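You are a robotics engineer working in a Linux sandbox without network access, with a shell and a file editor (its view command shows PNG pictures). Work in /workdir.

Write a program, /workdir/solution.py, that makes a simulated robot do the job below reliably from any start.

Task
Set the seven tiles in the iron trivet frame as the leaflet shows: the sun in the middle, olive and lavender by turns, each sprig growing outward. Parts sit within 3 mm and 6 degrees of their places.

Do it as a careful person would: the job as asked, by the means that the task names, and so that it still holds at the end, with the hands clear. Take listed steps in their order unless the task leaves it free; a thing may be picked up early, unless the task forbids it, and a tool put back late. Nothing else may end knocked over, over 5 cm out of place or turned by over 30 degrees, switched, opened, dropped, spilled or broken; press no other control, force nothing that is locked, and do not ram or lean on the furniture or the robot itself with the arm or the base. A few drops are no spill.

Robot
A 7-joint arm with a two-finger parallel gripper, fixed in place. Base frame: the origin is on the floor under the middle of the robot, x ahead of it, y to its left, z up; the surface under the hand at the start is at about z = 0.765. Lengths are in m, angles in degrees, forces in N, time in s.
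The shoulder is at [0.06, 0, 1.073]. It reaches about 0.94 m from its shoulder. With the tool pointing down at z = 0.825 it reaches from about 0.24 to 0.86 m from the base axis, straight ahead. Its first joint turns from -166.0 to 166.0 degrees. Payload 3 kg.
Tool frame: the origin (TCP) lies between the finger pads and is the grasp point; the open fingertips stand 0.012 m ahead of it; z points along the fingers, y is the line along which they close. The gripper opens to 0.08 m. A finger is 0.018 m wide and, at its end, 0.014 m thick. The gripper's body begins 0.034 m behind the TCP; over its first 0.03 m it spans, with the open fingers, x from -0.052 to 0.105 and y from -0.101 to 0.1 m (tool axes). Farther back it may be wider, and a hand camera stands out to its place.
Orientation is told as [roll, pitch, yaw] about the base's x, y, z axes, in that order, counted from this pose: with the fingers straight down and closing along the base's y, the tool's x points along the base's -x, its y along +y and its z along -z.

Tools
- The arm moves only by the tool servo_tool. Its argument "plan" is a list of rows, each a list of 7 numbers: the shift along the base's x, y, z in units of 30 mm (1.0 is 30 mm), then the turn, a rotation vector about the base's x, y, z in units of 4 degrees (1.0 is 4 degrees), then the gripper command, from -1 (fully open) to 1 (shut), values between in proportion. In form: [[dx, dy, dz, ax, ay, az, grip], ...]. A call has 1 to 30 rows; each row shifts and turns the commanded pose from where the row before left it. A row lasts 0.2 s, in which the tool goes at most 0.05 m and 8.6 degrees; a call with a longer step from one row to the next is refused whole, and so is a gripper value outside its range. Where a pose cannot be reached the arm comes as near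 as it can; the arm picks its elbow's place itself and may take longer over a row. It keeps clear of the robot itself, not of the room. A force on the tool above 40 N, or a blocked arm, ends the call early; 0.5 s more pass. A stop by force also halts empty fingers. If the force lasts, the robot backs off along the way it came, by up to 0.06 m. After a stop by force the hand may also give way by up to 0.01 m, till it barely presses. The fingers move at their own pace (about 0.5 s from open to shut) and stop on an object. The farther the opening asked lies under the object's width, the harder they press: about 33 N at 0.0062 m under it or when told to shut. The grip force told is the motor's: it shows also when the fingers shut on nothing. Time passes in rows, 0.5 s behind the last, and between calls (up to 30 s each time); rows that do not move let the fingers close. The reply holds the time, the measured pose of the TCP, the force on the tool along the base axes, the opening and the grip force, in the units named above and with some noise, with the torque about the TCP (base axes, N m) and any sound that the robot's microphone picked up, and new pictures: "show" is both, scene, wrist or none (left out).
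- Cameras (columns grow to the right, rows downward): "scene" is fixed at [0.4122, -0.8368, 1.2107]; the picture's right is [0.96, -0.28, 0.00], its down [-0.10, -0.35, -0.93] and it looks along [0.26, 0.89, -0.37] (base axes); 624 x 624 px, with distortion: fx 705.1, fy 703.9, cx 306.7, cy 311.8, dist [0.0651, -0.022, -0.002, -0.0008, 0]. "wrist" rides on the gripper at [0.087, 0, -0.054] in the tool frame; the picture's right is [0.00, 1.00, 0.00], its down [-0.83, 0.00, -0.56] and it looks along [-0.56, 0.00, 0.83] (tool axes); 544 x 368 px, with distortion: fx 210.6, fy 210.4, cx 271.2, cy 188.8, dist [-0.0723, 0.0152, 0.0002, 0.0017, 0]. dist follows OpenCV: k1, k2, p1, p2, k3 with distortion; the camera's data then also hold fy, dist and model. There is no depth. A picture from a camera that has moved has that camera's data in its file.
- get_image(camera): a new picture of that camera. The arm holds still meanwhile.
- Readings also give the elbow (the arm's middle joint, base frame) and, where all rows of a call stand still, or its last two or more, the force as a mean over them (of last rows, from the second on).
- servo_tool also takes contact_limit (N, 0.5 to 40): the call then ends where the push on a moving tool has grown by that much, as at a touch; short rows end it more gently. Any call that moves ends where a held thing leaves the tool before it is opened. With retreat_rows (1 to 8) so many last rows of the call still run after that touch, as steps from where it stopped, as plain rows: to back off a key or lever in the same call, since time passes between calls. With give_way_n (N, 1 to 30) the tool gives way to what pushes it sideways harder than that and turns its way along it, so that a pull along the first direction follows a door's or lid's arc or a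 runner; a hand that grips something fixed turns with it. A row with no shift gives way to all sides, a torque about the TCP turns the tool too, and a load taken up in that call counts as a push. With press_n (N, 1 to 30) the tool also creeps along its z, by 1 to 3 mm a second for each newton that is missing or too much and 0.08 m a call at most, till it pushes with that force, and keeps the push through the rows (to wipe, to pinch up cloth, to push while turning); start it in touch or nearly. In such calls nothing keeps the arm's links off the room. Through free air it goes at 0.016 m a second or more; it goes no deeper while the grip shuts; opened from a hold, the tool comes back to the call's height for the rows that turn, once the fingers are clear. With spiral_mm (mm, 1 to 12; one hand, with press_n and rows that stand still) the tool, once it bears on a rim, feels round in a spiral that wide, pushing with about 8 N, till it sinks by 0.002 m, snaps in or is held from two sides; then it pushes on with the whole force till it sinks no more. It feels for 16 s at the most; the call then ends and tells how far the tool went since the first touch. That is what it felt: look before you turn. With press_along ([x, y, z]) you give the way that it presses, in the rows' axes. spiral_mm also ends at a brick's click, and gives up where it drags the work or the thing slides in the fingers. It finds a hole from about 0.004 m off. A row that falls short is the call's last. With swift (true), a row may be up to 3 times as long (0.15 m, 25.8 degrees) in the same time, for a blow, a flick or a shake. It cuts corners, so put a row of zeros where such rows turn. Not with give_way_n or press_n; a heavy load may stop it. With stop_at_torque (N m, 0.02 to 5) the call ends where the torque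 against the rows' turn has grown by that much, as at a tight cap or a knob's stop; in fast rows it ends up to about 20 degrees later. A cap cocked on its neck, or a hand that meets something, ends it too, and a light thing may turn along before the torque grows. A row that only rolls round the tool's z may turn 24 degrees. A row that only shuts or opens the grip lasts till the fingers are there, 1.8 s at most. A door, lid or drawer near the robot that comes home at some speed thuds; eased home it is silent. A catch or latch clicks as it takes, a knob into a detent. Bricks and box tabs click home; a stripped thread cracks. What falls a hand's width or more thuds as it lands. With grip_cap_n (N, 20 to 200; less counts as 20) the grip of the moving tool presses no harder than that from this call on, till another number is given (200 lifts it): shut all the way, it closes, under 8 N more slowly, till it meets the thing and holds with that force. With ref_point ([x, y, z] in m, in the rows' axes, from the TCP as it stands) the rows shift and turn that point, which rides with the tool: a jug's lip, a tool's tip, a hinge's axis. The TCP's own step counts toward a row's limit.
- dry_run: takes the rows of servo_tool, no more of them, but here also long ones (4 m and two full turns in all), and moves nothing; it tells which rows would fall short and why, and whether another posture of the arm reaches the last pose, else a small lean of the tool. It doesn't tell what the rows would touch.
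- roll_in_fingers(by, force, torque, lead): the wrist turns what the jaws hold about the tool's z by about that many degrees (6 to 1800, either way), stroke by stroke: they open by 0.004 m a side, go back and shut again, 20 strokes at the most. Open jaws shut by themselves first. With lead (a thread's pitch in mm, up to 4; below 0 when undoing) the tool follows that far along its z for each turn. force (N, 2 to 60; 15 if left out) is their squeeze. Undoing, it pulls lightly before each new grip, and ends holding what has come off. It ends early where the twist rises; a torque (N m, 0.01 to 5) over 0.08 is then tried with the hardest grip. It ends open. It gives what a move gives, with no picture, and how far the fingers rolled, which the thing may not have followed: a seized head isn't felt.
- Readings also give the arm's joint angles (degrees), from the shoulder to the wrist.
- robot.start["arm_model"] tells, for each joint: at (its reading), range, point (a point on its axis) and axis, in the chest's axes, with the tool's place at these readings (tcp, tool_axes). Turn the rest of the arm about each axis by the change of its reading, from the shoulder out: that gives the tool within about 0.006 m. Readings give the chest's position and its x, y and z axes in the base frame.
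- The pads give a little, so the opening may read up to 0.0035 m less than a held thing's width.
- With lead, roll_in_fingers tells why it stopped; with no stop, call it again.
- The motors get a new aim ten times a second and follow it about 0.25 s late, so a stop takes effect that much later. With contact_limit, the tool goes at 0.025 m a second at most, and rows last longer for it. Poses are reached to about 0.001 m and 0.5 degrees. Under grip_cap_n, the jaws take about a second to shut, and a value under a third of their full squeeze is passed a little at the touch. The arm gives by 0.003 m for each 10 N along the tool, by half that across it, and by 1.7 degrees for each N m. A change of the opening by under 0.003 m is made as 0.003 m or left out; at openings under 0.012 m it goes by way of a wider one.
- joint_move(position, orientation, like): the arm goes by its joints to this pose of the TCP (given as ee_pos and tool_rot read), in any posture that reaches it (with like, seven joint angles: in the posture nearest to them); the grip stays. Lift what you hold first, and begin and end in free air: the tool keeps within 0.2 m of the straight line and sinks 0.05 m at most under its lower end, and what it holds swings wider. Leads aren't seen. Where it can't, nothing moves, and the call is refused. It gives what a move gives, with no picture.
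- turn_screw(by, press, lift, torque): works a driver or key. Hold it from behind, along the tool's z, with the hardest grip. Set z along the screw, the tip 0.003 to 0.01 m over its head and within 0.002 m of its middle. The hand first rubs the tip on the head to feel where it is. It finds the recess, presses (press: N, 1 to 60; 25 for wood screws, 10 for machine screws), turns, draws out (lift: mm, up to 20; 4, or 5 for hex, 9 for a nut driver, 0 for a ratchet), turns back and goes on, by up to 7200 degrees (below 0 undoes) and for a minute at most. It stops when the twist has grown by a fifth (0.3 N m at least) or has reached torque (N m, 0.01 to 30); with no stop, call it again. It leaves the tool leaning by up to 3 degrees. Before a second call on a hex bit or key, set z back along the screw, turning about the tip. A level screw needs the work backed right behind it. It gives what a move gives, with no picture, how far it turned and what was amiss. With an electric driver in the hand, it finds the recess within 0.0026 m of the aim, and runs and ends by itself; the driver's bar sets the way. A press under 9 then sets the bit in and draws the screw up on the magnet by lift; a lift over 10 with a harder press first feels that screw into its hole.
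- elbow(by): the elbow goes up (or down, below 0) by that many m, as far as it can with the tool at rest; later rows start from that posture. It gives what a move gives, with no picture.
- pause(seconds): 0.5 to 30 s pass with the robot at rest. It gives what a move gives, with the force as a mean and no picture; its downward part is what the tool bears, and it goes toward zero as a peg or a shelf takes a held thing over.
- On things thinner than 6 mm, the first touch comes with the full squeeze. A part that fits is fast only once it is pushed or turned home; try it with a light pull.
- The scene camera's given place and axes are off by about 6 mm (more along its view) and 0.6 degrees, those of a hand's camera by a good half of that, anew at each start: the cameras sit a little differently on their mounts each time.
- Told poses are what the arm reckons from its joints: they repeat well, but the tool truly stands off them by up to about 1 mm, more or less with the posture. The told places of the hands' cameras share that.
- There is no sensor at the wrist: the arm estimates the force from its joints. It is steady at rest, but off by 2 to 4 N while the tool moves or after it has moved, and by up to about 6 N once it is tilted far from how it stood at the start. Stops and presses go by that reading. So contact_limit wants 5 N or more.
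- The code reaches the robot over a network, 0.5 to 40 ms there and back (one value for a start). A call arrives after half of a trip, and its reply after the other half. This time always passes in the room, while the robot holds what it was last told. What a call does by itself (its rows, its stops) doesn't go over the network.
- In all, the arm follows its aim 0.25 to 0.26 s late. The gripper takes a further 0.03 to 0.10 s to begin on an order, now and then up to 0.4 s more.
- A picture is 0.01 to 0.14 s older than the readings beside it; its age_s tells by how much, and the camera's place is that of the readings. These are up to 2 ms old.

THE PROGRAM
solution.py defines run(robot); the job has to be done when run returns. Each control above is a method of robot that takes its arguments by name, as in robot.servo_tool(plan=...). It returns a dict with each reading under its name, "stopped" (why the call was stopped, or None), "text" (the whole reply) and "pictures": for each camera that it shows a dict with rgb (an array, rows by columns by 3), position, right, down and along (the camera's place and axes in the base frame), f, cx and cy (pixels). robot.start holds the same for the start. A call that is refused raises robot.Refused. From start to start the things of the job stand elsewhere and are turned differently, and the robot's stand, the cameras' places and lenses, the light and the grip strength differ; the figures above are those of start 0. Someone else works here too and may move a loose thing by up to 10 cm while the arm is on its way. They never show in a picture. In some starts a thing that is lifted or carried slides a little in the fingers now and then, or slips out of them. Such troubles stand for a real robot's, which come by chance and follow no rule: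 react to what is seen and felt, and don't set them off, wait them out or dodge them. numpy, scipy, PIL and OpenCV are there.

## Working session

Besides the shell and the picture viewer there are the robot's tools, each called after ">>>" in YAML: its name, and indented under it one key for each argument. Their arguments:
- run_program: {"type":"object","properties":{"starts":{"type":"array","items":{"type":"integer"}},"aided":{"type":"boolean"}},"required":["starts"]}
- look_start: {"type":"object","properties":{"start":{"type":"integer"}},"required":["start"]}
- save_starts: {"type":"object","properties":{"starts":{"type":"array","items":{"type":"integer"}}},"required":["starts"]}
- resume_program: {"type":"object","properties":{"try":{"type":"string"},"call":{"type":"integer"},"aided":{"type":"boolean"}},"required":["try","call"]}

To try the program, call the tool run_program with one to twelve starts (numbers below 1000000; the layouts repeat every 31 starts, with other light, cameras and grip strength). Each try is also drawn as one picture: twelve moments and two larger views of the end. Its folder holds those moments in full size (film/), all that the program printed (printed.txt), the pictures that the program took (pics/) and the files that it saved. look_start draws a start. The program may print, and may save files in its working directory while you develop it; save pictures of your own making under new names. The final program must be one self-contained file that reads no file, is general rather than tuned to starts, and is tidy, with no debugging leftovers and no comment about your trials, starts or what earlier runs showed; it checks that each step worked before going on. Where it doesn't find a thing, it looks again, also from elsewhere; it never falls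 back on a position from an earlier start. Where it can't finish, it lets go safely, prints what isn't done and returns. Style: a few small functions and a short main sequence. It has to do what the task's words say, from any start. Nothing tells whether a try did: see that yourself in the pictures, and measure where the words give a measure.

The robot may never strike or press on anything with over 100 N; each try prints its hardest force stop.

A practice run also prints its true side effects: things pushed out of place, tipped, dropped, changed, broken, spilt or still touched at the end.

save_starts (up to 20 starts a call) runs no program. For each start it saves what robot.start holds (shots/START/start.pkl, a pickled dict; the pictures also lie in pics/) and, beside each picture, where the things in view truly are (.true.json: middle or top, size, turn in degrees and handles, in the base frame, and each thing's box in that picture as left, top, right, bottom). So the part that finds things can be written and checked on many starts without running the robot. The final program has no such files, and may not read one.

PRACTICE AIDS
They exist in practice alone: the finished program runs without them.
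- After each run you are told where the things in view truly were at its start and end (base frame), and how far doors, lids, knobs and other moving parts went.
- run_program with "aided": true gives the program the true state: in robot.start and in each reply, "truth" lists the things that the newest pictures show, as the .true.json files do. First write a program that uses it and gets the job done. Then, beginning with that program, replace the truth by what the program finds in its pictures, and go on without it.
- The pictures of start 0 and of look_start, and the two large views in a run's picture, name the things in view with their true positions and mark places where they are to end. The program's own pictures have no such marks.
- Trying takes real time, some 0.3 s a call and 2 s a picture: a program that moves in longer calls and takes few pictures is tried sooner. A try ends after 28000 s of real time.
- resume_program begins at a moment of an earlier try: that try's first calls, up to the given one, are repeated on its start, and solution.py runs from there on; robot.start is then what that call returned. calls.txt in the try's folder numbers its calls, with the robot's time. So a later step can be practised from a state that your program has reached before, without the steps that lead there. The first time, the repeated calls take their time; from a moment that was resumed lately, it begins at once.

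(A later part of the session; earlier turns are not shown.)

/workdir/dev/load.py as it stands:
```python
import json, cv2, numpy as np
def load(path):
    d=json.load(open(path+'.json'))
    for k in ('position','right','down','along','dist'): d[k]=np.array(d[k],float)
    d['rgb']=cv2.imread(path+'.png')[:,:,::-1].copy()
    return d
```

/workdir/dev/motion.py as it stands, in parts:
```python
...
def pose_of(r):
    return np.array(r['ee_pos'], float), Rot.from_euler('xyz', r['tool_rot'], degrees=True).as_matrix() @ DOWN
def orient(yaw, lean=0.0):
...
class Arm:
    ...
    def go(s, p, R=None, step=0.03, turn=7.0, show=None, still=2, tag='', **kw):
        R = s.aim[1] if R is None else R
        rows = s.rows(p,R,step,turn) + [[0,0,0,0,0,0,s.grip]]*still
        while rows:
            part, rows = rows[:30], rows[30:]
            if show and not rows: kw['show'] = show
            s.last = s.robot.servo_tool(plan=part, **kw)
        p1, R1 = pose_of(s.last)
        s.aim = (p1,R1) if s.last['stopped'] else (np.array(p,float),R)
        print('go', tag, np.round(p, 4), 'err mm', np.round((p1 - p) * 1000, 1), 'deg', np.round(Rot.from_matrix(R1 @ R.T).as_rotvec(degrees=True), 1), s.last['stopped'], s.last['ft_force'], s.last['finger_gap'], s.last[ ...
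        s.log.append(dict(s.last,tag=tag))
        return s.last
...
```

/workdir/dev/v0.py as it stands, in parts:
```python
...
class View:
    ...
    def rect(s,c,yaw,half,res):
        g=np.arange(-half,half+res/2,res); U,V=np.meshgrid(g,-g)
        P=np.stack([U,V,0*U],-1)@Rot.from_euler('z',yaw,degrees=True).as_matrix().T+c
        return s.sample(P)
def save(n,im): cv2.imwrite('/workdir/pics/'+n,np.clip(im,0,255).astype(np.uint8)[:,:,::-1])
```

View /workdir/pics/b.jpg

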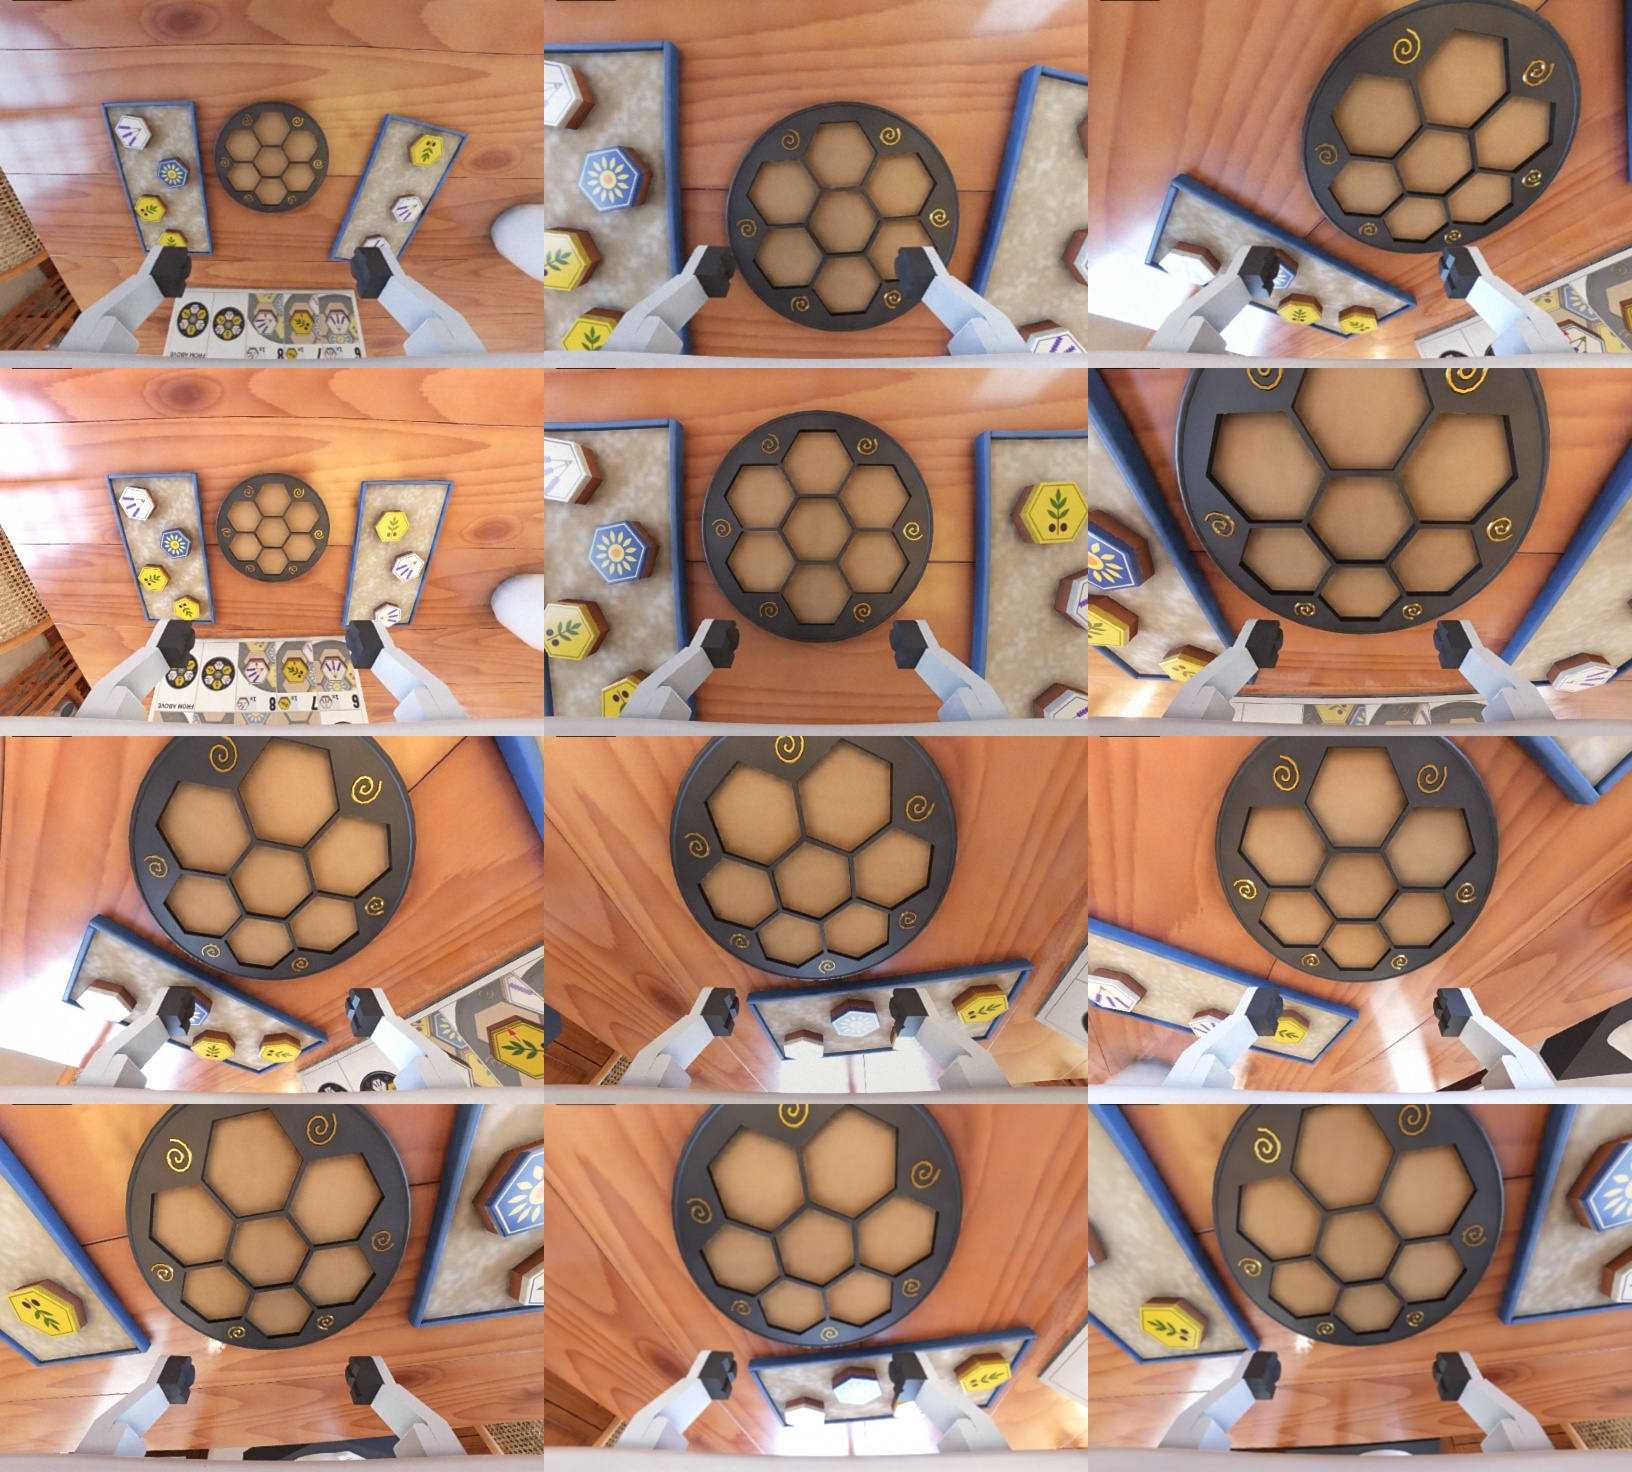

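```bash
cd /workdir/dev; cat > t0.py <<'EOF'
from v0 import *
import pickle
X=pickle.load(open('X.pkl','rb'))
x=X[16]
L=[r for r in pickle.load(open('../runs/005_start16/log.pkl','rb')) if r['tag'].endswith('tile')]
ims=[]
for k in (1,4,13):
    r=L[k]; v=View(r['pictures']['wrist'],x[3:9])
    t=min((t for t in r['truth'] if t['name']==r['tag']),key=lambda t:np.linalg.norm(np.array(t['centre'])[:2]-v.c[:2]))
    print(t)
    im=v.rect([t['centre'][0]+.0005,t['centre'][1]+.0012,0.789],t['yaw'],0.032,0.0001).copy()
    for g in range(20,640,50):
        im[g,::4]=0; im[::4,g]=0
    im[320,::2]=(255,0,0); im[::2,320]=(255,0,0)
    ims.append(im)
save('a.png',np.hstack(ims))
EOF
python3 t0.py
```

```text
{'name': 'sun tile', 'centre': [0.371, -0.527, 0.781], 'size': [0.058, 0.05, 0.016], 'yaw': -126.0, 'tilt': 0, 'foot_top_z': [0.773, 0.789]}
{'name': 'olive tile', 'centre': [0.612, -0.248, 0.781], 'size': [0.058, 0.05, 0.016], 'yaw': 47.0, 'tilt': 0, 'foot_top_z': [0.773, 0.789]}
{'name': 'lavender tile', 'centre': [0.7, -0.269, 0.781], 'size': [0.058, 0.05, 0.016], 'yaw': -174.0, 'tilt': 0, 'foot_top_z': [0.773, 0.789]}
```

View /workdir/pics/a.png

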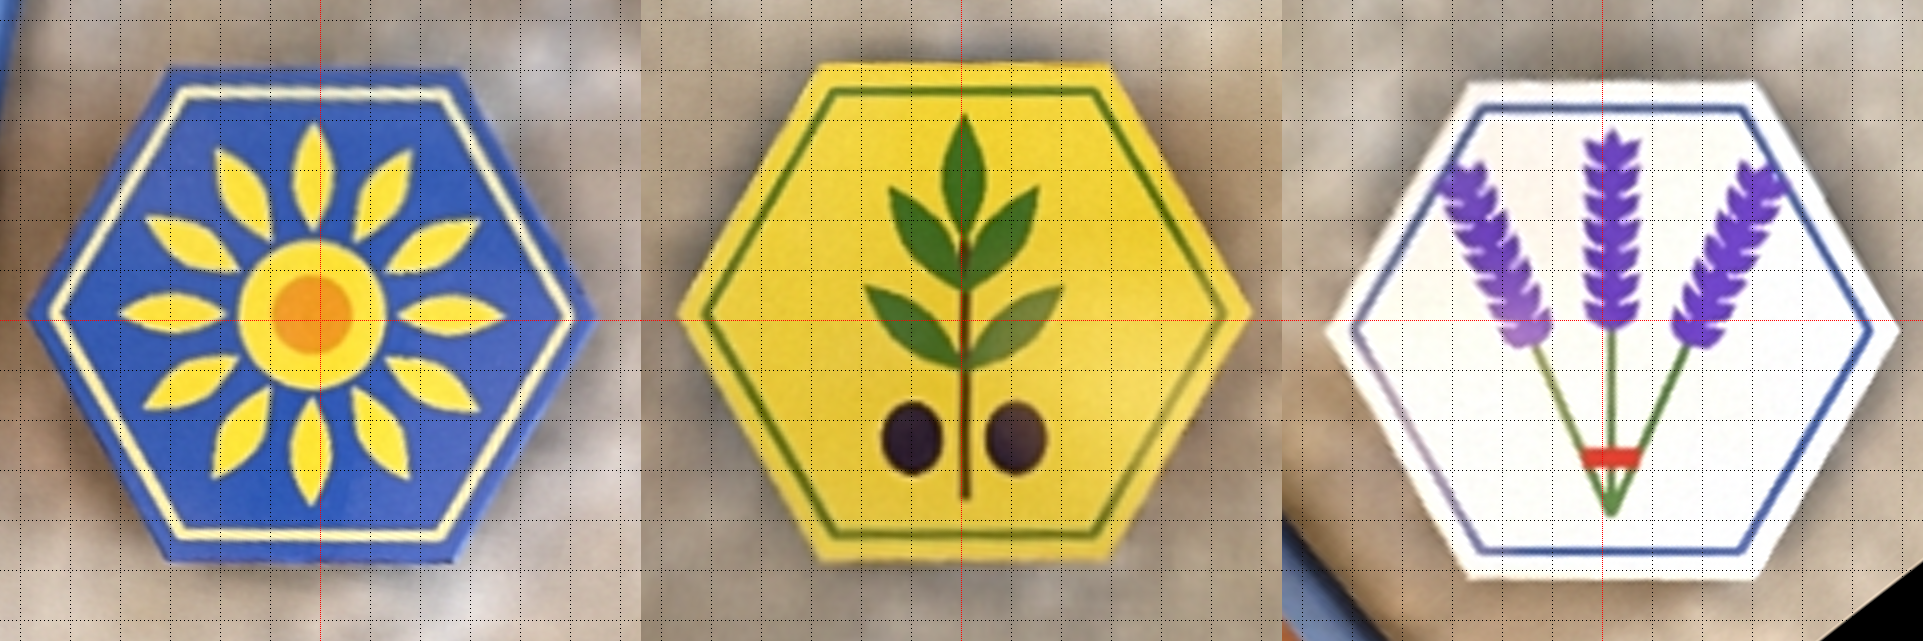

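```bash
cd /workdir/dev; cat > p1_vision.py <<'EOF'
"""Set the seven tiles in the trivet frame, in the leaflet's order.

Poses are 4x4 matrices in the base frame (m, degrees), all with z up:
  hand:  origin at the TCP, x away from the camera, jaws closing along y;
  tile:  origin in the middle of its face, x the way its sprig grows;
  frame: origin on the floor of the middle cell, x toward the first olive.
"""
from collections import namedtuple
from functools import lru_cache

import cv2
import numpy as np
from numpy.linalg import inv, norm
from scipy.ndimage import gaussian_filter1d
from scipy.optimize import least_squares
from scipy.spatial.transform import Rotation

TABLE_Z = 0.765
TILE_HALF, TILE_THICK = 0.025, 0.016
FRAME_RADIUS, FLOOR_HEIGHT, WALL_HEIGHT = 0.096, 0.012, 0.0045
CELL_PITCH, CELL_HALF = 0.0545, 0.02575
LEAFLET = ["sun"] + ["olive", "lavender"] * 3  # the middle, then anticlockwise from the far cell
TIP, FINGER_HALF, FINGER_THICK = 0.012, 0.009, 0.014

Tile = namedtuple("Tile", "kind pose")


# ---------------------------------------------------------------- geometry

def pose(x=0.0, y=0.0, z=0.0, yaw=0.0, pitch=0.0, roll=0.0):
    out = np.eye(4)
    out[:3, :3] = Rotation.from_euler("xyz", [roll, pitch, yaw], degrees=True).as_matrix()
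    out[:3, 3] = x, y, z
    return out


def nudge(six):
    """The pose of a shift and a rotation vector (radians)."""
    out = pose(*six[:3])
    out[:3, :3] = Rotation.from_rotvec(six[3:]).as_matrix()
    return out


def apply(p, points):
    return np.asarray(points) @ p[:3, :3].T + p[:3, 3]


def yaw_of(p):
    return np.degrees(np.arctan2(p[1, 0], p[0, 0]))


def tilt_of(p):
    return np.degrees(np.arccos(min(p[2, 2], 1.0)))


def wrap(angle, period=360.0):
    return (angle + period / 2) % period - period / 2


def apart(a, b):
    """Level distance between two poses."""
    return norm(a[:2, 3] - b[:2, 3])


def fan(angles):
    """Level unit vectors."""
    a = np.radians(angles)
    return np.stack([np.cos(a), np.sin(a), 0 * a], -1)


def grid(xs, ys):
    x, y = np.meshgrid(xs, ys)
    return np.stack([x, y, 0 * x], -1)


FLATS = fan(np.arange(0, 360, 60))
CORNERS = fan(np.arange(30, 360, 60)) * TILE_HALF / np.cos(np.pi / 6)
CELLS = [pose()] + [pose(yaw=60 * k) @ pose(CELL_PITCH) for k in range(6)]


def hex_radius(points):
    return (points @ FLATS.T).max(-1)


def seat_of(frame, cell):
    """The pose of a tile that sits in this cell."""
    return frame @ CELLS[cell] @ pose(z=TILE_THICK)


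def hidden(eye, points, solid, normals, offsets):
    """Which points lie, seen from eye, behind the convex solid (normals . x <= offsets)."""
    start = apply(inv(solid), eye) @ normals.T - offsets
    rate = apply(inv(solid), points) @ normals.T - offsets - start
    t = -start / np.where(abs(rate) < 1e-12, 1e-12, rate)
    return np.where(rate < 0, t, 0).max(-1) < np.where(rate >= 0, t, 1).min(-1).clip(max=1)


# ------------------------------------------------------------------ vision

class View:
    """One picture, with the camera's pose and what the hand hides of it."""

    def __init__(self, reading, camera, mount=np.eye(4)):
        shot = reading["pictures"][camera]
        self.rgb = shot["rgb"].astype(np.float32)
        self.focal = np.array([shot["f"], shot.get("fy", shot["f"])])
        self.centre = np.array([shot["cx"], shot["cy"]])
        self.dist = shot.get("dist", np.zeros(5))
        self.told = pose(*shot["position"])
        self.told[:3, :3] = np.column_stack([shot["right"], shot["down"], shot["along"]])
        self.camera = self.told @ mount
        self.hand, self.gap = hand_pose(reading), reading["finger_gap"]

    @property
    def eye(self):
        return self.camera[:3, 3]

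    def project(self, points):
        q = apply(inv(self.camera), points)
        x, y = np.moveaxis(q[..., :2] / np.maximum(q[..., 2:], 0.3 * norm(q, axis=-1)[..., None]), -1, 0)
        k1, k2, p1, p2, k3 = self.dist
        r = x * x + y * y
        bulge = 1 + r * (k1 + r * (k2 + r * k3))
        u = x * bulge + 2 * p1 * x * y + p2 * (r + 2 * x * x)
        v = y * bulge + 2 * p2 * x * y + p1 * (r + 2 * y * y)
        return (np.stack([u, v], -1) * self.focal + self.centre).astype(np.float32)

    def sample(self, points):
        """The colours at a two-dimensional array of points."""
        return cv2.remap(self.rgb, self.project(points), None, cv2.INTER_CUBIC)

    def sees(self, points, tiles=()):
        """Which points are in the picture, and behind neither the hand nor these tiles."""
        pixels = self.project(points)
        seen = ((pixels > 3) & (pixels < np.array(self.rgb.shape[1::-1]) - 4)).all(-1)
        box = np.vstack([np.eye(3), -np.eye(3)])
        solids = [(self.hand @ pose(z=0.08), box, [0.028, 0.1, 0.048] * 2)]
        for side in (-1, 1):
            finger = self.hand @ pose(0, side * (self.gap / 2 + 0.011), 0.012)
            solids.append((finger, box, [0.012, 0.011, 0.026] * 2))
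        prism = np.vstack([FLATS, box[[2, 5]]])
        solids += [(t.pose, prism, [TILE_HALF + 0.0015] * 6 + [0.001, TILE_THICK]) for t in tiles]
        for solid in solids:
            seen &= ~hidden(self.eye, points, *solid)
        return seen

    def pixel_size(self, point):
        return norm(point - self.eye) / self.focal[0]


def hand_pose(reading):
    return pose(*reading["ee_pos"], *reading["tool_rot"][::-1])


def leaf(foot, tip, width, power=1.0):
    """Outline of a leaf, petal or (power 0.5) oval; power 0 gives a bar."""
    foot, tip = np.array(foot, float), np.array(tip, float)
    t = np.cos(np.linspace(0, np.pi, 25))[:, None]
    spine = (foot + tip + t * (tip - foot)) / 2
    side = (1 - t * t) ** power * (tip - foot)[::-1] * [1, -1] / norm(tip - foot) * width / 2
    return np.vstack([spine + side, (spine - side)[::-1]])


def motif(kind):
    """The glaze's colour and the painted shapes (mm) of a tile's face."""
    def border(colour, glaze, width):
        hexagon = CORNERS[:, :2] / TILE_HALF
        return [(colour, hexagon * (22.3 + width / 2)), (glaze, hexagon * (22.3 - width / 2))]

    if kind == "sun":
        glaze, yellow = (55, 90, 175), (250, 225, 65)
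        shapes = border((250, 240, 185), glaze, 1.2)
        shapes += [(yellow, leaf(8.2 * d, 19.4 * d, 4.2)) for d in fan(np.arange(0, 360, 30))[:, :2]]
        shapes += [(yellow, leaf((-7.5, 0), (7.5, 0), 15, 0.5)), ((245, 155, 35), leaf((-4, 0), (4, 0), 8, 0.5))]
    elif kind == "olive":
        glaze, green = (240, 205, 55), (65, 105, 35)
        shapes = border(green, glaze, 0.85) + [(green, leaf((7, 0), (20.1, 0), 4.5))]
        for s in (-1, 1):
            shapes += [(green, leaf((2, 0), (12.9, 7.5 * s), 4.6)), (green, leaf((-5.6, 0), (2.8, 10 * s), 4.6)),
                       ((50, 35, 45), leaf((-16.3, 5.2 * s), (-8.8, 5.2 * s), 6.2, 0.5))]
        shapes += [((95, 60, 25), leaf((-18.7, 0), (8, 0), 1.1, 0))]
    else:
        glaze, root = (245, 245, 240), np.array([-18.6, 0])
        shapes = border((65, 85, 160), glaze, 0.85)
        for d in fan(np.array([-24, 0, 24]))[:, :2]:
            shapes += [((95, 135, 65), leaf(root, root + 20 * d, 0.9, 0)),
                       ((110, 65, 190), leaf(root + 18.6 * d, root + 38.3 * d, 5.0, 0.12))]
        shapes += [((225, 60, 50), leaf((-12.8, -2.9), (-12.8, 2.9), 1.9, 0))]
    return glaze, shapes


FACE_STEP = 0.0005
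FACE = grid(*[np.arange(-60, 61) * FACE_STEP] * 2)


@lru_cache(maxsize=None)
def face_picture(kind, blur_mm):
    """A tile's face, drawn at the points of FACE."""
    glaze, shapes = motif(kind)
    canvas = np.full((1201, 1201, 3), glaze, np.uint8)
    for colour, outline in shapes:
        cv2.fillPoly(canvas, [np.int32(np.round(outline * 20 + 600))], colour)
    fine = cv2.blur(canvas, (9, 9))[::10, ::10].astype(np.float32)
    return cv2.GaussianBlur(fine, None, blur_mm / 0.5)


def detail(image, mask):
    """An image less its local mean, which takes out shadow and sheen."""
    weight = np.float32(mask)[..., None].repeat(3, -1)
    return image - cv2.GaussianBlur(image * weight, None, 7) / (cv2.GaussianBlur(weight, None, 7) + 1e-6)


def fit_tile(view, tile, rough=False):
    """Slide, turn and tilt the drawn face onto the picture. None if it does not match."""
    at = tile.pose
    sharp = round(max(0.3, 750 * view.pixel_size(at[:3, 3])), 1)
    for turn, blur in enumerate([2.0] * 4 + [max(sharp, 1.0)] * 3 + [sharp] * (1 if rough else 5)):
        face = hex_radius(FACE) < TILE_HALF - 0.001
        points = apply(at, FACE)
        mask = face & view.sees(points)
        if mask.sum() < 0.6 * face.sum() or tilt_of(at) > 45:
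            return None
        model = detail(face_picture(tile.kind, blur), mask)
        seen = detail(view.sample(points), mask)[mask].ravel()
        dy, dx = (g[mask] for g in np.gradient(model, FACE_STEP, axis=(0, 1)))
        ray = FACE[mask] - apply(inv(at), view.eye)
        slope = np.stack([dx, dy, -(dx * ray[:, :1] + dy * ray[:, 1:2]) / ray[:, 2:]], -1)
        terms = np.dstack([model[mask], -slope, -np.cross(FACE[mask][:, None], slope)]).reshape(-1, 7)
        if turn < 2:
            terms[:, 3:6] = 0
        step = np.linalg.lstsq(terms, seen, rcond=None)[0]
        match = np.corrcoef(terms[:, 0], seen)[0, 1]
        if not match > 0.2:
            return None
        at = at @ nudge(step[1:] / step[0])
    fit_tile.last = match, step[0]
    return Tile(tile.kind, at) if match > 0.7 and step[0] > 0.15 else None


def best_match(image, template, mask, turns, floor):
    """Per pixel, the best normalised correlation with the turned template, and that turn."""
    def total(layers, kernel):
        return sum(cv2.filter2D(layers[..., c], -1, kernel[..., c]) for c in range(layers.shape[2]))

    weight = np.float32(mask / mask.sum())
    variance = (cv2.filter2D(image ** 2, -1, weight) - cv2.filter2D(image, -1, weight) ** 2).sum(-1)
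    middle = (len(mask) - 1) / 2
    scores = []
    for turn in turns:
        turned = cv2.warpAffine(template, cv2.getRotationMatrix2D((middle, middle), -turn, 1), mask.shape,
                                borderMode=cv2.BORDER_REPLICATE)
        turned = turned - turned[mask].mean(0)
        scores.append(total(image, turned * weight[..., None]) / np.sqrt(turned[mask].var(0).sum()))
    return np.max(scores, 0) / np.sqrt(np.maximum(variance, 0) + floor ** 2), turns[np.argmax(scores, 0)]


def find_tiles(view, centre, xs, ys):
    """All tiles that lie, face up, in a rectangle given in the axes of the pose centre."""
    area = grid(np.arange(*xs, 3 * FACE_STEP), np.arange(*ys, 3 * FACE_STEP))
    image = cv2.GaussianBlur(view.sample(apply(centre, area)), None, 0.7)
    disc = norm(FACE[::3, ::3], axis=-1) < 0.022
    guesses = []
    for kind in dict.fromkeys(LEAFLET):
        turns = np.arange(0, 30 if kind == "sun" else 360, 10)
        score, turn = best_match(image, face_picture(kind, 1.6)[::3, ::3], disc, turns, 8)
        for i, j in np.argwhere((score > 0.5) & (score == cv2.dilate(score, np.ones((15, 15))))):
            guesses += [(score[i, j], Tile(kind, centre @ pose(*area[i, j], turn[i, j] + extra)))
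                        for extra in ((0, 30) if kind == "sun" else (0,))]
    tiles = []
    for _, guess in sorted(guesses, key=lambda g: -g[0])[:30]:
        if all(apart(guess.pose, t.pose) > 0.025 for t in tiles):
            tile = fit_tile(view, guess, rough=True)
            if tile and tilt_of(tile.pose) < 35 and abs(tile.pose[2, 3] - centre[2, 3]) < 0.035:
                tiles.append(tile)
                find_tiles.log.append((_, *fit_tile.last))
    return tiles
find_tiles.log = []


def spot_frame(view, centre, reach):
    """The frame, roughly, by its dark plate; it is sought within reach of the pose centre."""
    step = 0.002
    span = np.arange(-reach - 0.11, reach + 0.11, step)
    area, patch = grid(span, span), grid(*[np.arange(-54, 55) * step] * 2)
    points = apply(centre @ pose(z=WALL_HEIGHT), area)
    image = cv2.GaussianBlur(view.sample(points), None, 1.0)[..., [0, 0]].clip(0, 170)
    cells = np.min([hex_radius(patch - c[:3, 3]) for c in CELLS], 0) < CELL_HALF
    radius = norm(patch, axis=-1)
    plate = cv2.GaussianBlur(np.float32(cells | (radius > FRAME_RADIUS)), None, 1.0)
    ring = (radius > 0.04) & (radius < 0.108)
    score, turn = best_match(image, np.dstack([plate, plate]), ring, np.arange(-30, 30, 3), 15)
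    score[norm(area, axis=-1) > reach] = 0
    best = np.unravel_index(score.argmax(), score.shape)
    spot_frame.last = score[best]
    return centre @ pose(*area[best], turn[best]) if score[best] > 0.6 else None


def cork_edges(view, frame, cells, tiles, reach):
    """Where the cork should end in these cells (points, normals), and the rays on which it does."""
    along = np.cross([0, 0, 1], FLATS)
    outline = (CELL_HALF * FLATS[:, None] + along[:, None] * np.linspace(-0.01, 0.01, 5)[:, None]).reshape(-1, 3)
    points = np.vstack([outline + CELLS[c][:3, 3] for c in cells])
    normals = np.tile(FLATS.repeat(5, 0), (len(cells), 1))
    points[:, 2] = WALL_HEIGHT * (((points - apply(inv(frame), view.eye)) * normals).sum(1) < 0)
    keep = view.sees(apply(frame, points), tiles) & view.sees(apply(frame, points - 0.002 * normals), tiles)
    points, normals = points[keep], normals[keep]
    if not keep.any():
        return points, normals, points
    offsets = np.arange(-reach, reach, 0.0001)
    lines = points[:, None] + normals[:, None] * offsets[:, None]
    aside = np.cross([0, 0, 1], normals)[:, None]
    red = sum(view.sample(apply(frame, lines + s * aside))[..., 0] for s in np.linspace(-0.002, 0.002, 5))
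    steepest = gaussian_filter1d(red, 3, axis=1, order=1, mode="nearest").argmin(1)
    return points, normals, apply(inv(view.camera) @ frame, lines[np.arange(len(lines)), steepest])


def edge_errors(camera, frame, points, normals, rays):
    """How far each found edge lies outside its line, as an angle at the camera."""
    seen_from = inv(frame) @ camera
    eye, rays = seen_from[:3, 3], rays @ seen_from[:3, :3].T
    hits = eye + rays * (points[:, 2:] - eye[2]) / rays[:, 2:]
    return ((hits - points) * normals).sum(1) / norm(points - eye, axis=1)


def fit_frame(views, frame, cells, tiles=(), calibrate=False):
    """Fit the frame (and the camera's mount) to the edges of empty cells. None if they do not fit."""
    grain = 0.0015
    scale = np.array([0.01, 0.01, 5.0] + [0.003] * 3 + [0.006] * 3)[:9 if calibrate else 3]
    told = [v.camera for v in views]

    def unpack(x):
        x = x * scale
        return frame @ pose(x[0], x[1], 0, x[2]), nudge(x[3:]) if calibrate else np.eye(4)

    def errors(x):
        at, mount = unpack(x)
        return np.concatenate([edge_errors(c @ mount, at, *e) / grain for c, e in zip(told, edges)] + [x])

    x = np.zeros(len(scale))
    for reach in (0.008, 0.004, 0.002, 0.002):
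        at, mount = unpack(x)
        for view, camera in zip(views, told):
            view.camera = camera @ mount
        edges = [cork_edges(view, at, cells, tiles, reach) for view in views]
        if min(len(e[0]) for e in edges) < 14:
            return None
        x = least_squares(errors, x, loss="cauchy", f_scale=reach / 0.0015).x
    at, mount = unpack(x)
    share = min(np.mean(abs(edge_errors(c @ mount, at, *e)) < 3 * grain) for c, e in zip(told, edges))
    fit_frame.last = share, [len(e[0]) for e in edges]
    return (at, mount) if share > 0.7 else None
EOF
cat > t1.py <<'EOF'
from p1_vision import *
import pickle, json, time
np.set_printoptions(precision=1,suppress=True,linewidth=200)
for i in range(31):
    s=pickle.load(open(f'../shots/{i}/start.pkl','rb'))
    T=json.load(open(f'../shots/{i}/pics/000_scene.true.json'))['things']
    f=T[0]; out=[]
    for cam in ('wrist','scene'):
        v=View(s,cam); t0=time.time()
        fr=spot_frame(v,pose(0.45,0,0.777),0.75)
        out.append('%s %.2f %s %.1fs'%(cam,spot_frame.last,None if fr is None else np.array([*(fr[:2,3]-f['centre'][:2])*1e3,wrap(yaw_of(fr)-f['yaw']-90,60)]),time.time()-t0))
    print(i,*out)
EOF
python3 t1.py
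```

```text
0 wrist 0.76 [ -2. -10.  -2.] 1.4s scene 0.52 None 1.3s
1 wrist 0.77 [-11.  -2.  -2.] 1.1s scene 0.51 None 1.3s
2 wrist 0.77 [-8. 10. -2.] 1.2s scene 0.59 None 1.4s
3 wrist 0.76 [-4.  6.  1.] 1.2s scene 0.66 [-28. -18.  -2.] 1.3s
4 wrist 0.85 [-9.  0.  1.] 1.2s scene 0.52 None 1.3s
5 wrist 0.72 [-5.  3.  0.] 1.2s scene 0.50 None 1.3s
6 wrist 0.62 [-8. -8. -2.] 1.2s scene 0.42 None 1.3s
7 wrist 0.77 [-2. -4.  1.] 1.2s scene 0.54 None 1.3s
8 wrist 0.78 [-3. -3.  1.] 1.2s scene 0.51 None 1.3s
9 wrist 0.81 [-9.  6. -1.] 1.2s scene 0.54 None 1.3s
10 wrist 0.24 None 1.2s scene 0.55 None 1.3s
11 wrist 0.82 [-8.  4. -2.] 1.2s scene 0.48 None 1.2s
12 wrist 0.83 [-10.   4.   1.] 1.2s scene 0.58 None 1.3s
13 wrist 0.81 [-10.  -6.   1.] 1.2s scene 0.52 None 1.3s
14 wrist 0.84 [-14.  -6.   0.] 1.3s scene 0.46 None 1.3s
15 wrist 0.84 [-2. -2. -2.] 1.2s scene 0.45 None 1.3s
16 wrist 0.81 [-3.  7. -2.] 1.2s scene 0.56 None 1.3s
17 wrist 0.51 None 1.2s scene 0.55 None 1.3s
18 wrist 0.73 [-14.   6.  -2.] 1.2s scene 0.47 None 1.3s
19 wrist 0.79 [-4.  2. -2.] 1.2s scene 0.55 None 1.2s
20 wrist 0.26 None 1.1s scene 0.62 [-23.   2.   0.] 1.3s
21 wrist 0.71 [-5.  4.  1.] 1.2s scene 0.49 None 1.3s
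22 wrist 0.79 [  4. -10.  -1.] 1.2s scene 0.48 None 1.3s
23 wrist 0.82 [-7. -5. -2.] 1.2s scene 0.64 [ 9. -9.  1.] 1.3s
24 wrist 0.81 [-8. -1. -2.] 1.2s scene 0.52 None 1.3s
25 wrist 0.59 None 1.2s scene 0.51 None 1.3s
26 wrist 0.84 [-2. -8.  1.] 1.2s scene 0.42 None 1.3s
27 wrist 0.75 [-10.  -4.   1.] 1.2s scene 0.51 None 1.2s
28 wrist 0.77 [-4. 16. -2.] 1.2s scene 0.49 None 1.3s
29 wrist 0.72 [0. 2. 1.] 1.2s scene 0.50 None 1.3s
30 wrist 0.82 [0. 1. 0.] 1.2s scene 0.57 None 1.3s
```

```bash
cd /workdir/dev; cat > t2.py <<'EOF'
from p1_vision import *
import pickle, json, time
np.set_printoptions(precision=1,suppress=True,linewidth=200)
def tp(t): return pose(t['centre'][0],t['centre'][1],t['foot_top_z'][1],t['yaw']+90)
def err(tile,T):
    t=min((t for t in T if t['name'].endswith(' tile')),key=lambda t:apart(tp(t),tile.pose))
    d=tile.pose[:3,3]-tp(t)[:3,3]
    return '%s/%s d=%s yaw %.1f tilt %.1f'%(tile.kind,t['name'][:3],d*1e3,wrap(yaw_of(tile.pose)-yaw_of(tp(t)),60 if tile.kind=='sun' else 360),tilt_of(tile.pose))
for st,z in ((0,.7785),(23,.7778),(16,.7771)):
    L=pickle.load(open(f'../runs/005_start{st}/log.pkl','rb'))
    F=[r for r in L if r['tag']=='frame']
    t=[t for t in F[-1]['truth'] if 'frame' in t['name']][0]
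    f0=pose(*t['centre'][:2],z,t['yaw']+90)
    t0=time.time()
    fr,mount=fit_frame([View(F[k],'wrist') for k in (1,2,3,6,7)],f0,range(7),calibrate=True)
    print(st,'cal',fit_frame.last,(fr[:3,3]-f0[:3,3])*1e3,mount[:3,3]*1e3,Rotation.from_matrix(mount[:3,:3]).as_rotvec(degrees=True).round(2),time.time()-t0)
    for r in F:
        v=View(r,'wrist',mount)
        a=spot_frame(v,f0,0.12)
        b=fit_frame([v],a,range(7))
        c=fit_frame([v],a,[0])
        print('  ',round(spot_frame.last,2),(a[:2,3]-fr[:2,3])*1e3,'all',(b[0][:2,3]-fr[:2,3])*1e3,round(yaw_of(b[0])-yaw_of(fr),1),'one',c and ((c[0][:2,3]-b[0][:2,3])*1e3,round(yaw_of(c[0])-yaw_of(fr),1)),fit_frame.last)
    v=View(L[0],'wrist',mount); t0=time.time(); find_tiles.log=[]
    tiles=find_tiles(v,f0@pose(z=.012),(-.3,.28),(-.42,.42))
    print('survey',time.time()-t0)
    for t,l in zip(tiles,find_tiles.log): print('   ',err(t,L[0]['truth']),np.array(l)*100)
    for r in L:
        if r['tag'].endswith('tile'):
            v=View(r,'wrist',mount)
            t=min((t for t in r['truth'] if t['name']==r['tag']),key=lambda t:np.linalg.norm(np.array(t['centre'])[:2]-v.hand[:2,3]))
            t0=time.time()
            tile=fit_tile(v,Tile(r['tag'].split()[0],tp(t)@pose(.002,-.002,.002,3)))
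            print('  close',tile and err(tile,r['truth']),np.array(fit_tile.last)*100,round(time.time()-t0,2))
EOF
python3 t2.py
```

```text
0 cal (np.float64(0.9285714285714286), [210, 199, 209, 210, 205]) [1.8 0.1 0. ] [ 1.   0.3 -3.2] [-0.1  0.1  0. ] 0.2741389274597168
   0.82 [ 0.2 -0.2] all [-0.1  0.2] 0.1 one (array([ 0.1, -0. ]), np.float64(0.5)) (np.float64(1.0), [30])
   0.81 [-1.8 -0.1] all [-0.1  0.1] -0.0 one (array([-0.1, -0.1]), np.float64(0.1)) (np.float64(1.0), [30])Traceback (most recent call last):
  File "/workdir/dev/t2.py", line 20, in <module>
    b=fit_frame([v],a,range(7))
  File "/workdir/dev/p1_vision.py", line 341, in fit_frame
    at, mount = unpack(x)
                ~~~~~~^^^
  File "/workdir/dev/p1_vision.py", line 333, in unpack
    return frame @ pose(x[0], x[1], 0, x[2]), nudge(x[3:]) if calibrate else np.eye(4)
           ~~~~~~^~~~~~~~~~~~~~~~~~~~~~~~~~~
ValueError: matmul: Input operand 0 does not have enough dimensions (has 0, gufunc core with signature (n?,k),(k,m?)->(n?,m?) requires 1)
```

```bash
cd /workdir/dev; sed -i 's/None, cv2.INTER_CUBIC)/None, cv2.INTER_CUBIC, borderValue=(128, 128, 128))/' p1_vision.py; sed -i 's/        b=fit_frame(\[v\],a,range(7))/        if a is None: print("   none",spot_frame.last); a=fr\n&/' t2.py; python3 t2.py | sed 's/np.float64//g; s/array//g'
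```

```text
0 cal ((0.9396984924623115), [210, 199, 209, 210, 205]) [1.8 0.1 0. ] [ 1.   0.3 -3.3] [-0.1  0.1  0. ] 0.2618739604949951
   0.82 [ 0.2 -0.2] all [-0.1  0.2] 0.1 one (([ 0.1, -0. ]), (0.5)) ((1.0), [30])
   0.82 [-1.8 -0.1] all [-0.1  0. ] -0.0 one (([-0.1, -0.1]), (0.2)) ((1.0), [30])
   none 0.5856835
   0.59 [0. 0.] all [0.1 0.1] -0.0 one (([-0.1, -0. ]), (-0.1)) ((1.0), [30])
   0.7 [0.2 1.8] all [-0.2 -0. ] -0.0 one (([-0.1,  0. ]), (-0.0)) ((1.0), [30])
   0.7 [0.2 1.8] all [0.  0.5] -0.0 one (([-0.1, -0. ]), (0.1)) ((1.0), [30])
   0.72 [ 0.2 -0.2] all [ 0.3 -0.1] -0.0 one (([-0. , -0.1]), (0.0)) ((1.0), [30])
   0.71 [ 0.2 -2.2] all [0.1 0. ] 0.0 one (([-0.1, -0. ]), (0.2)) ((0.9666666666666667), [30])
   0.7 [ 0.2 -2.2] all [-0.  -0.1] 0.0 one (([ 0. , -0.1]), (0.2)) ((1.0), [30])
   0.7 [ 2.2 -2.2] all [-0.2 -0.2] -0.0 one (([-0., -0.]), (-0.2)) ((1.0), [30])
   none 0.5949077
   0.59 [0. 0.] all [-0.1  0.2] 0.0 one (([-0., -0.]), (-0.1)) ((0.9333333333333333), [30])
survey 4.391835689544678
    lavender/lav d=[-0.3  5.9  8.7] yaw -0.1 tilt 1.7 [94.6 92.4 85.5]
    lavender/lav d=[-1.1 -5.  10. ] yaw -1.2 tilt 3.0 [91.  91.4 76.1]
    olive/oli d=[-14.6  18.2  27.3] yaw -0.2 tilt 3.2 [90.8 81.9 79.9]
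    sun/sun d=[ 0.  -0.1  1.6] yaw -0.8 tilt 1.9 [89.3 74.  66. ]
    olive/oli d=[-0.9 -8.  17.6] yaw 0.2 tilt 2.9 [88.4 83.2 55. ]
  close sun/sun d=[ 1.3 -0.2  1.3] yaw -0.6 tilt 1.1 [96.3 87.3] 0.17
  close sun/sun d=[ 1.3 -0.1  1.1] yaw -0.6 tilt 0.4 [97.5 85. ] 0.16
  close sun/sun d=[ 1.3 -0.7  1.5] yaw -0.7 tilt 0.3 [93.9 73.1] 0.16
  close olive/oli d=[1.3 0.6 0.5] yaw -0.6 tilt 0.5 [96.1 84.7] 0.17
  close olive/oli d=[1.1 0.8 0.9] yaw -0.5 tilt 0.3 [96.1 89.1] 0.16
  close olive/oli d=[1.6 0.1 0.7] yaw -0.7 tilt 0.3 [94.9 73.1] 0.16
  close None [94.9 73.1] 0.01
  close None [94.9 73.1] 0.01
  close None [94.9 73.1] 0.01
  close olive/oli d=[2.3 0.4 0.9] yaw -0.4 tilt 0.9 [96.2 93.5] 0.15
  close None [96.2 93.5] 0.01
  close None [96.2 93.5] 0.04
  close lavender/lav d=[1.7 0.6 1. ] yaw 0.1 tilt 1.5 [96.  84.1] 0.17
  close lavender/lav d=[2.  0.1 1.3] yaw -0.1 tilt 0.7 [95.5 71.6] 0.15
  close lavender/lav d=[2.1 0.4 1.1] yaw 0.2 tilt 1.0 [96.1 78.1] 0.16
23 cal ((0.9560975609756097), [210, 199, 210, 205, 200]) [-0.5 -0.2  0. ] [0.1 2.7 1.3] [ 0.   0.2 -0.2] 0.21443939208984375
   0.74 [-0.8 -1.3] all [-0. -0.] 0.0 one (([-0.,  0.]), (-0.1)) ((1.0), [30])
   0.83 [-0.8 -1.3] all [-0.  0.] -0.0 one (([0. , 0.1]), (-0.0)) ((1.0), [30])
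   0.67 [-0.8 -1.3] all [0.  0.2] 0.0 one (([0., 0.]), (-0.1)) ((0.9666666666666667), [30])
   0.79 [-0.8 -1.3] all [-0.1 -0.1] 0.0 one (([-0., -0.]), (0.1)) ((1.0), [30])
   0.69 [-1.   1.5] all [0. 0.] 0.0 one (([-0. , -0.1]), (-0.1)) ((1.0), [30])
   0.77 [-0.8 -1.3] all [-0.1  0. ] 0.0 one (([-0.,  0.]), (0.1)) ((1.0), [30])
   0.76 [ 0.6 -2.6] all [-0. -0.] -0.0 one (([ 0., -0.]), (0.2)) ((1.0), [30])
   0.72 [ 2.  -1.2] all [ 0.1 -0.1] -0.0 one (([ 0. , -0.1]), (-0.1)) ((1.0), [30])
   0.63 [ 2.  -1.2] all [ 0.2 -0.1] 0.0 one (([ 0.1, -0. ]), (0.0)) ((1.0), [29])
   0.66 [ 0.6 -2.6] all [ 0. -0.] -0.0 one (([-0., -0.]), (-0.1)) ((0.9666666666666667), [30])
survey 3.9912517070770264
    olive/oli d=[-0.9 -0.4 -0.4] yaw 0.0 tilt 1.0 [93.  88.9 92.4]
    lavender/lav d=[-1.8 -0.   1.7] yaw -0.3 tilt 0.4 [92.  93.3 88.2]
    olive/oli d=[-5.6 -0.6  5.4] yaw -0.1 tilt 1.2 [91.9 86.4 86.7]
    lavender/lav d=[-0.7 -3.9  3.2] yaw 0.0 tilt 0.4 [89.6 91.4 89.6]
    sun/sun d=[ 0.2 -1.2 -2.1] yaw -0.4 tilt 2.2 [84.4 73.6 69.5]
  close None [26.2 14.4] 0.01
  close None [26.2 14.4] 0.01
  close None [26.2 14.4] 0.01
  close lavender/lav d=[-0.8 -0.1  0.1] yaw -0.2 tilt 0.7 [94.4 86.8] 0.16
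  close lavender/lav d=[-0.8  0.   0.5] yaw -0.2 tilt 0.4 [93.4 94.9] 0.16
  close lavender/lav d=[-0.4  0.2 -0.1] yaw -0.1 tilt 0.6 [95.4 85.9] 0.16
16 cal ((0.9285714285714286), [210, 199, 210, 210, 210]) [0.8 1.7 0. ] [ 0.6 -1.9 -4.5] [-0.1  0.1 -0.2] 0.21605372428894043
   0.81 [ 0.7 -0.3] all [0.1 0.1] 0.1 one (([-0.1,  0.1]), (0.3)) ((1.0), [30])
   0.82 [-0.7  1.2] all [-0.  -0.1] -0.0 one (([-0.1,  0. ]), (0.1)) ((1.0), [30])
   0.63 [-0.7  1.2] all [-0.  -0.1] 0.0 one (([-0.1,  0.1]), (0.0)) ((1.0), [30])
   0.69 [0.7 2.6] all [0.1 0.1] 0.1 one (([0., 0.]), (0.2)) ((1.0), [30])
   0.71 [2.1 1.1] all [-0.1 -0. ] 0.1 one (([-0.,  0.]), (0.1)) ((1.0), [30])
   0.74 [-0.7  1.2] all [-0.2 -0.1] 0.0 one (([-0.1, -0. ]), (0.0)) ((1.0), [30])
   0.77 [-2.2 -0.2] all [-0.  0.] -0.0 one (([-0.1, -0. ]), (-0.4)) ((1.0), [30])
   0.76 [-0.8 -1.7] all [-0.  0.] 0.0 one (([-0.1, -0.1]), (0.3)) ((1.0), [30])
   0.73 [ 0.7 -0.3] all [-0.1 -0. ] 0.1 one (([-0. , -0.1]), (0.1)) ((1.0), [30])
   0.69 [-0.8 -1.7] all [-0.2  0. ] 0.0 one (([-0., -0.]), (0.1)) ((0.9333333333333333), [30])
survey 4.536336421966553
    lavender/lav d=[-0.4  2.4 -1. ] yaw -0.2 tilt 0.8 [ 94.5  90.4 103.6]
    lavender/lav d=[-0.3  2.3 -0.1] yaw -0.2 tilt 0.6 [ 93.4  88.6 112.7]
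    olive/oli d=[ 0.2  1.2 -2. ] yaw 0.3 tilt 0.8 [ 87.   82.8 117.5]
    sun/sun d=[ 0.4  1.9 -0.3] yaw -0.2 tilt 1.2 [84.2 70.8 99.2]
    olive/oli d=[ 2.3  2.8 -3.6] yaw 0.6 tilt 0.9 [81.  81.2 71. ]
  close None [25.6 20.2] 0.01
  close None [25.6 20.2] 0.01
  close None [25.6 20.2] 0.01
  close olive/oli d=[-0.1  1.6  0.1] yaw 0.3 tilt 1.7 [94.5 94.9] 0.17
  close olive/oli d=[0.2 1.9 0. ] yaw 0.3 tilt 1.2 [95.7 93.4] 0.18
  close olive/oli d=[-0.2  1.8  0.1] yaw 0.2 tilt 0.9 [94.2 85.3] 0.17
  close lavender/lav d=[ 0.8  1.9 -0.6] yaw -0.2 tilt 0.8 [ 92.4 103.8] 0.17
  close lavender/lav d=[ 0.5  2.  -0.1] yaw -0.3 tilt 0.6 [92.1 98. ] 0.18
  close lavender/lav d=[ 0.8  1.7 -0.7] yaw -0.1 tilt 0.4 [94.  95.1] 0.17
  close olive/oli d=[ 1.6  2.  -0.7] yaw -0.1 tilt 1.2 [ 94.5 104.7] 0.19
  close None [ 94.5 104.7] 0.01
  close None [ 94.5 104.7] 0.01
  close lavender/lav d=[-0.6  2.  -0.1] yaw 0.2 tilt 1.4 [92.3 94.2] 0.18
  close None [92.3 94.2] 0.02
  close lavender/lav d=[-0.8  1.8 -0.1] yaw 0.3 tilt 0.7 [93.9 95.4] 0.18
```

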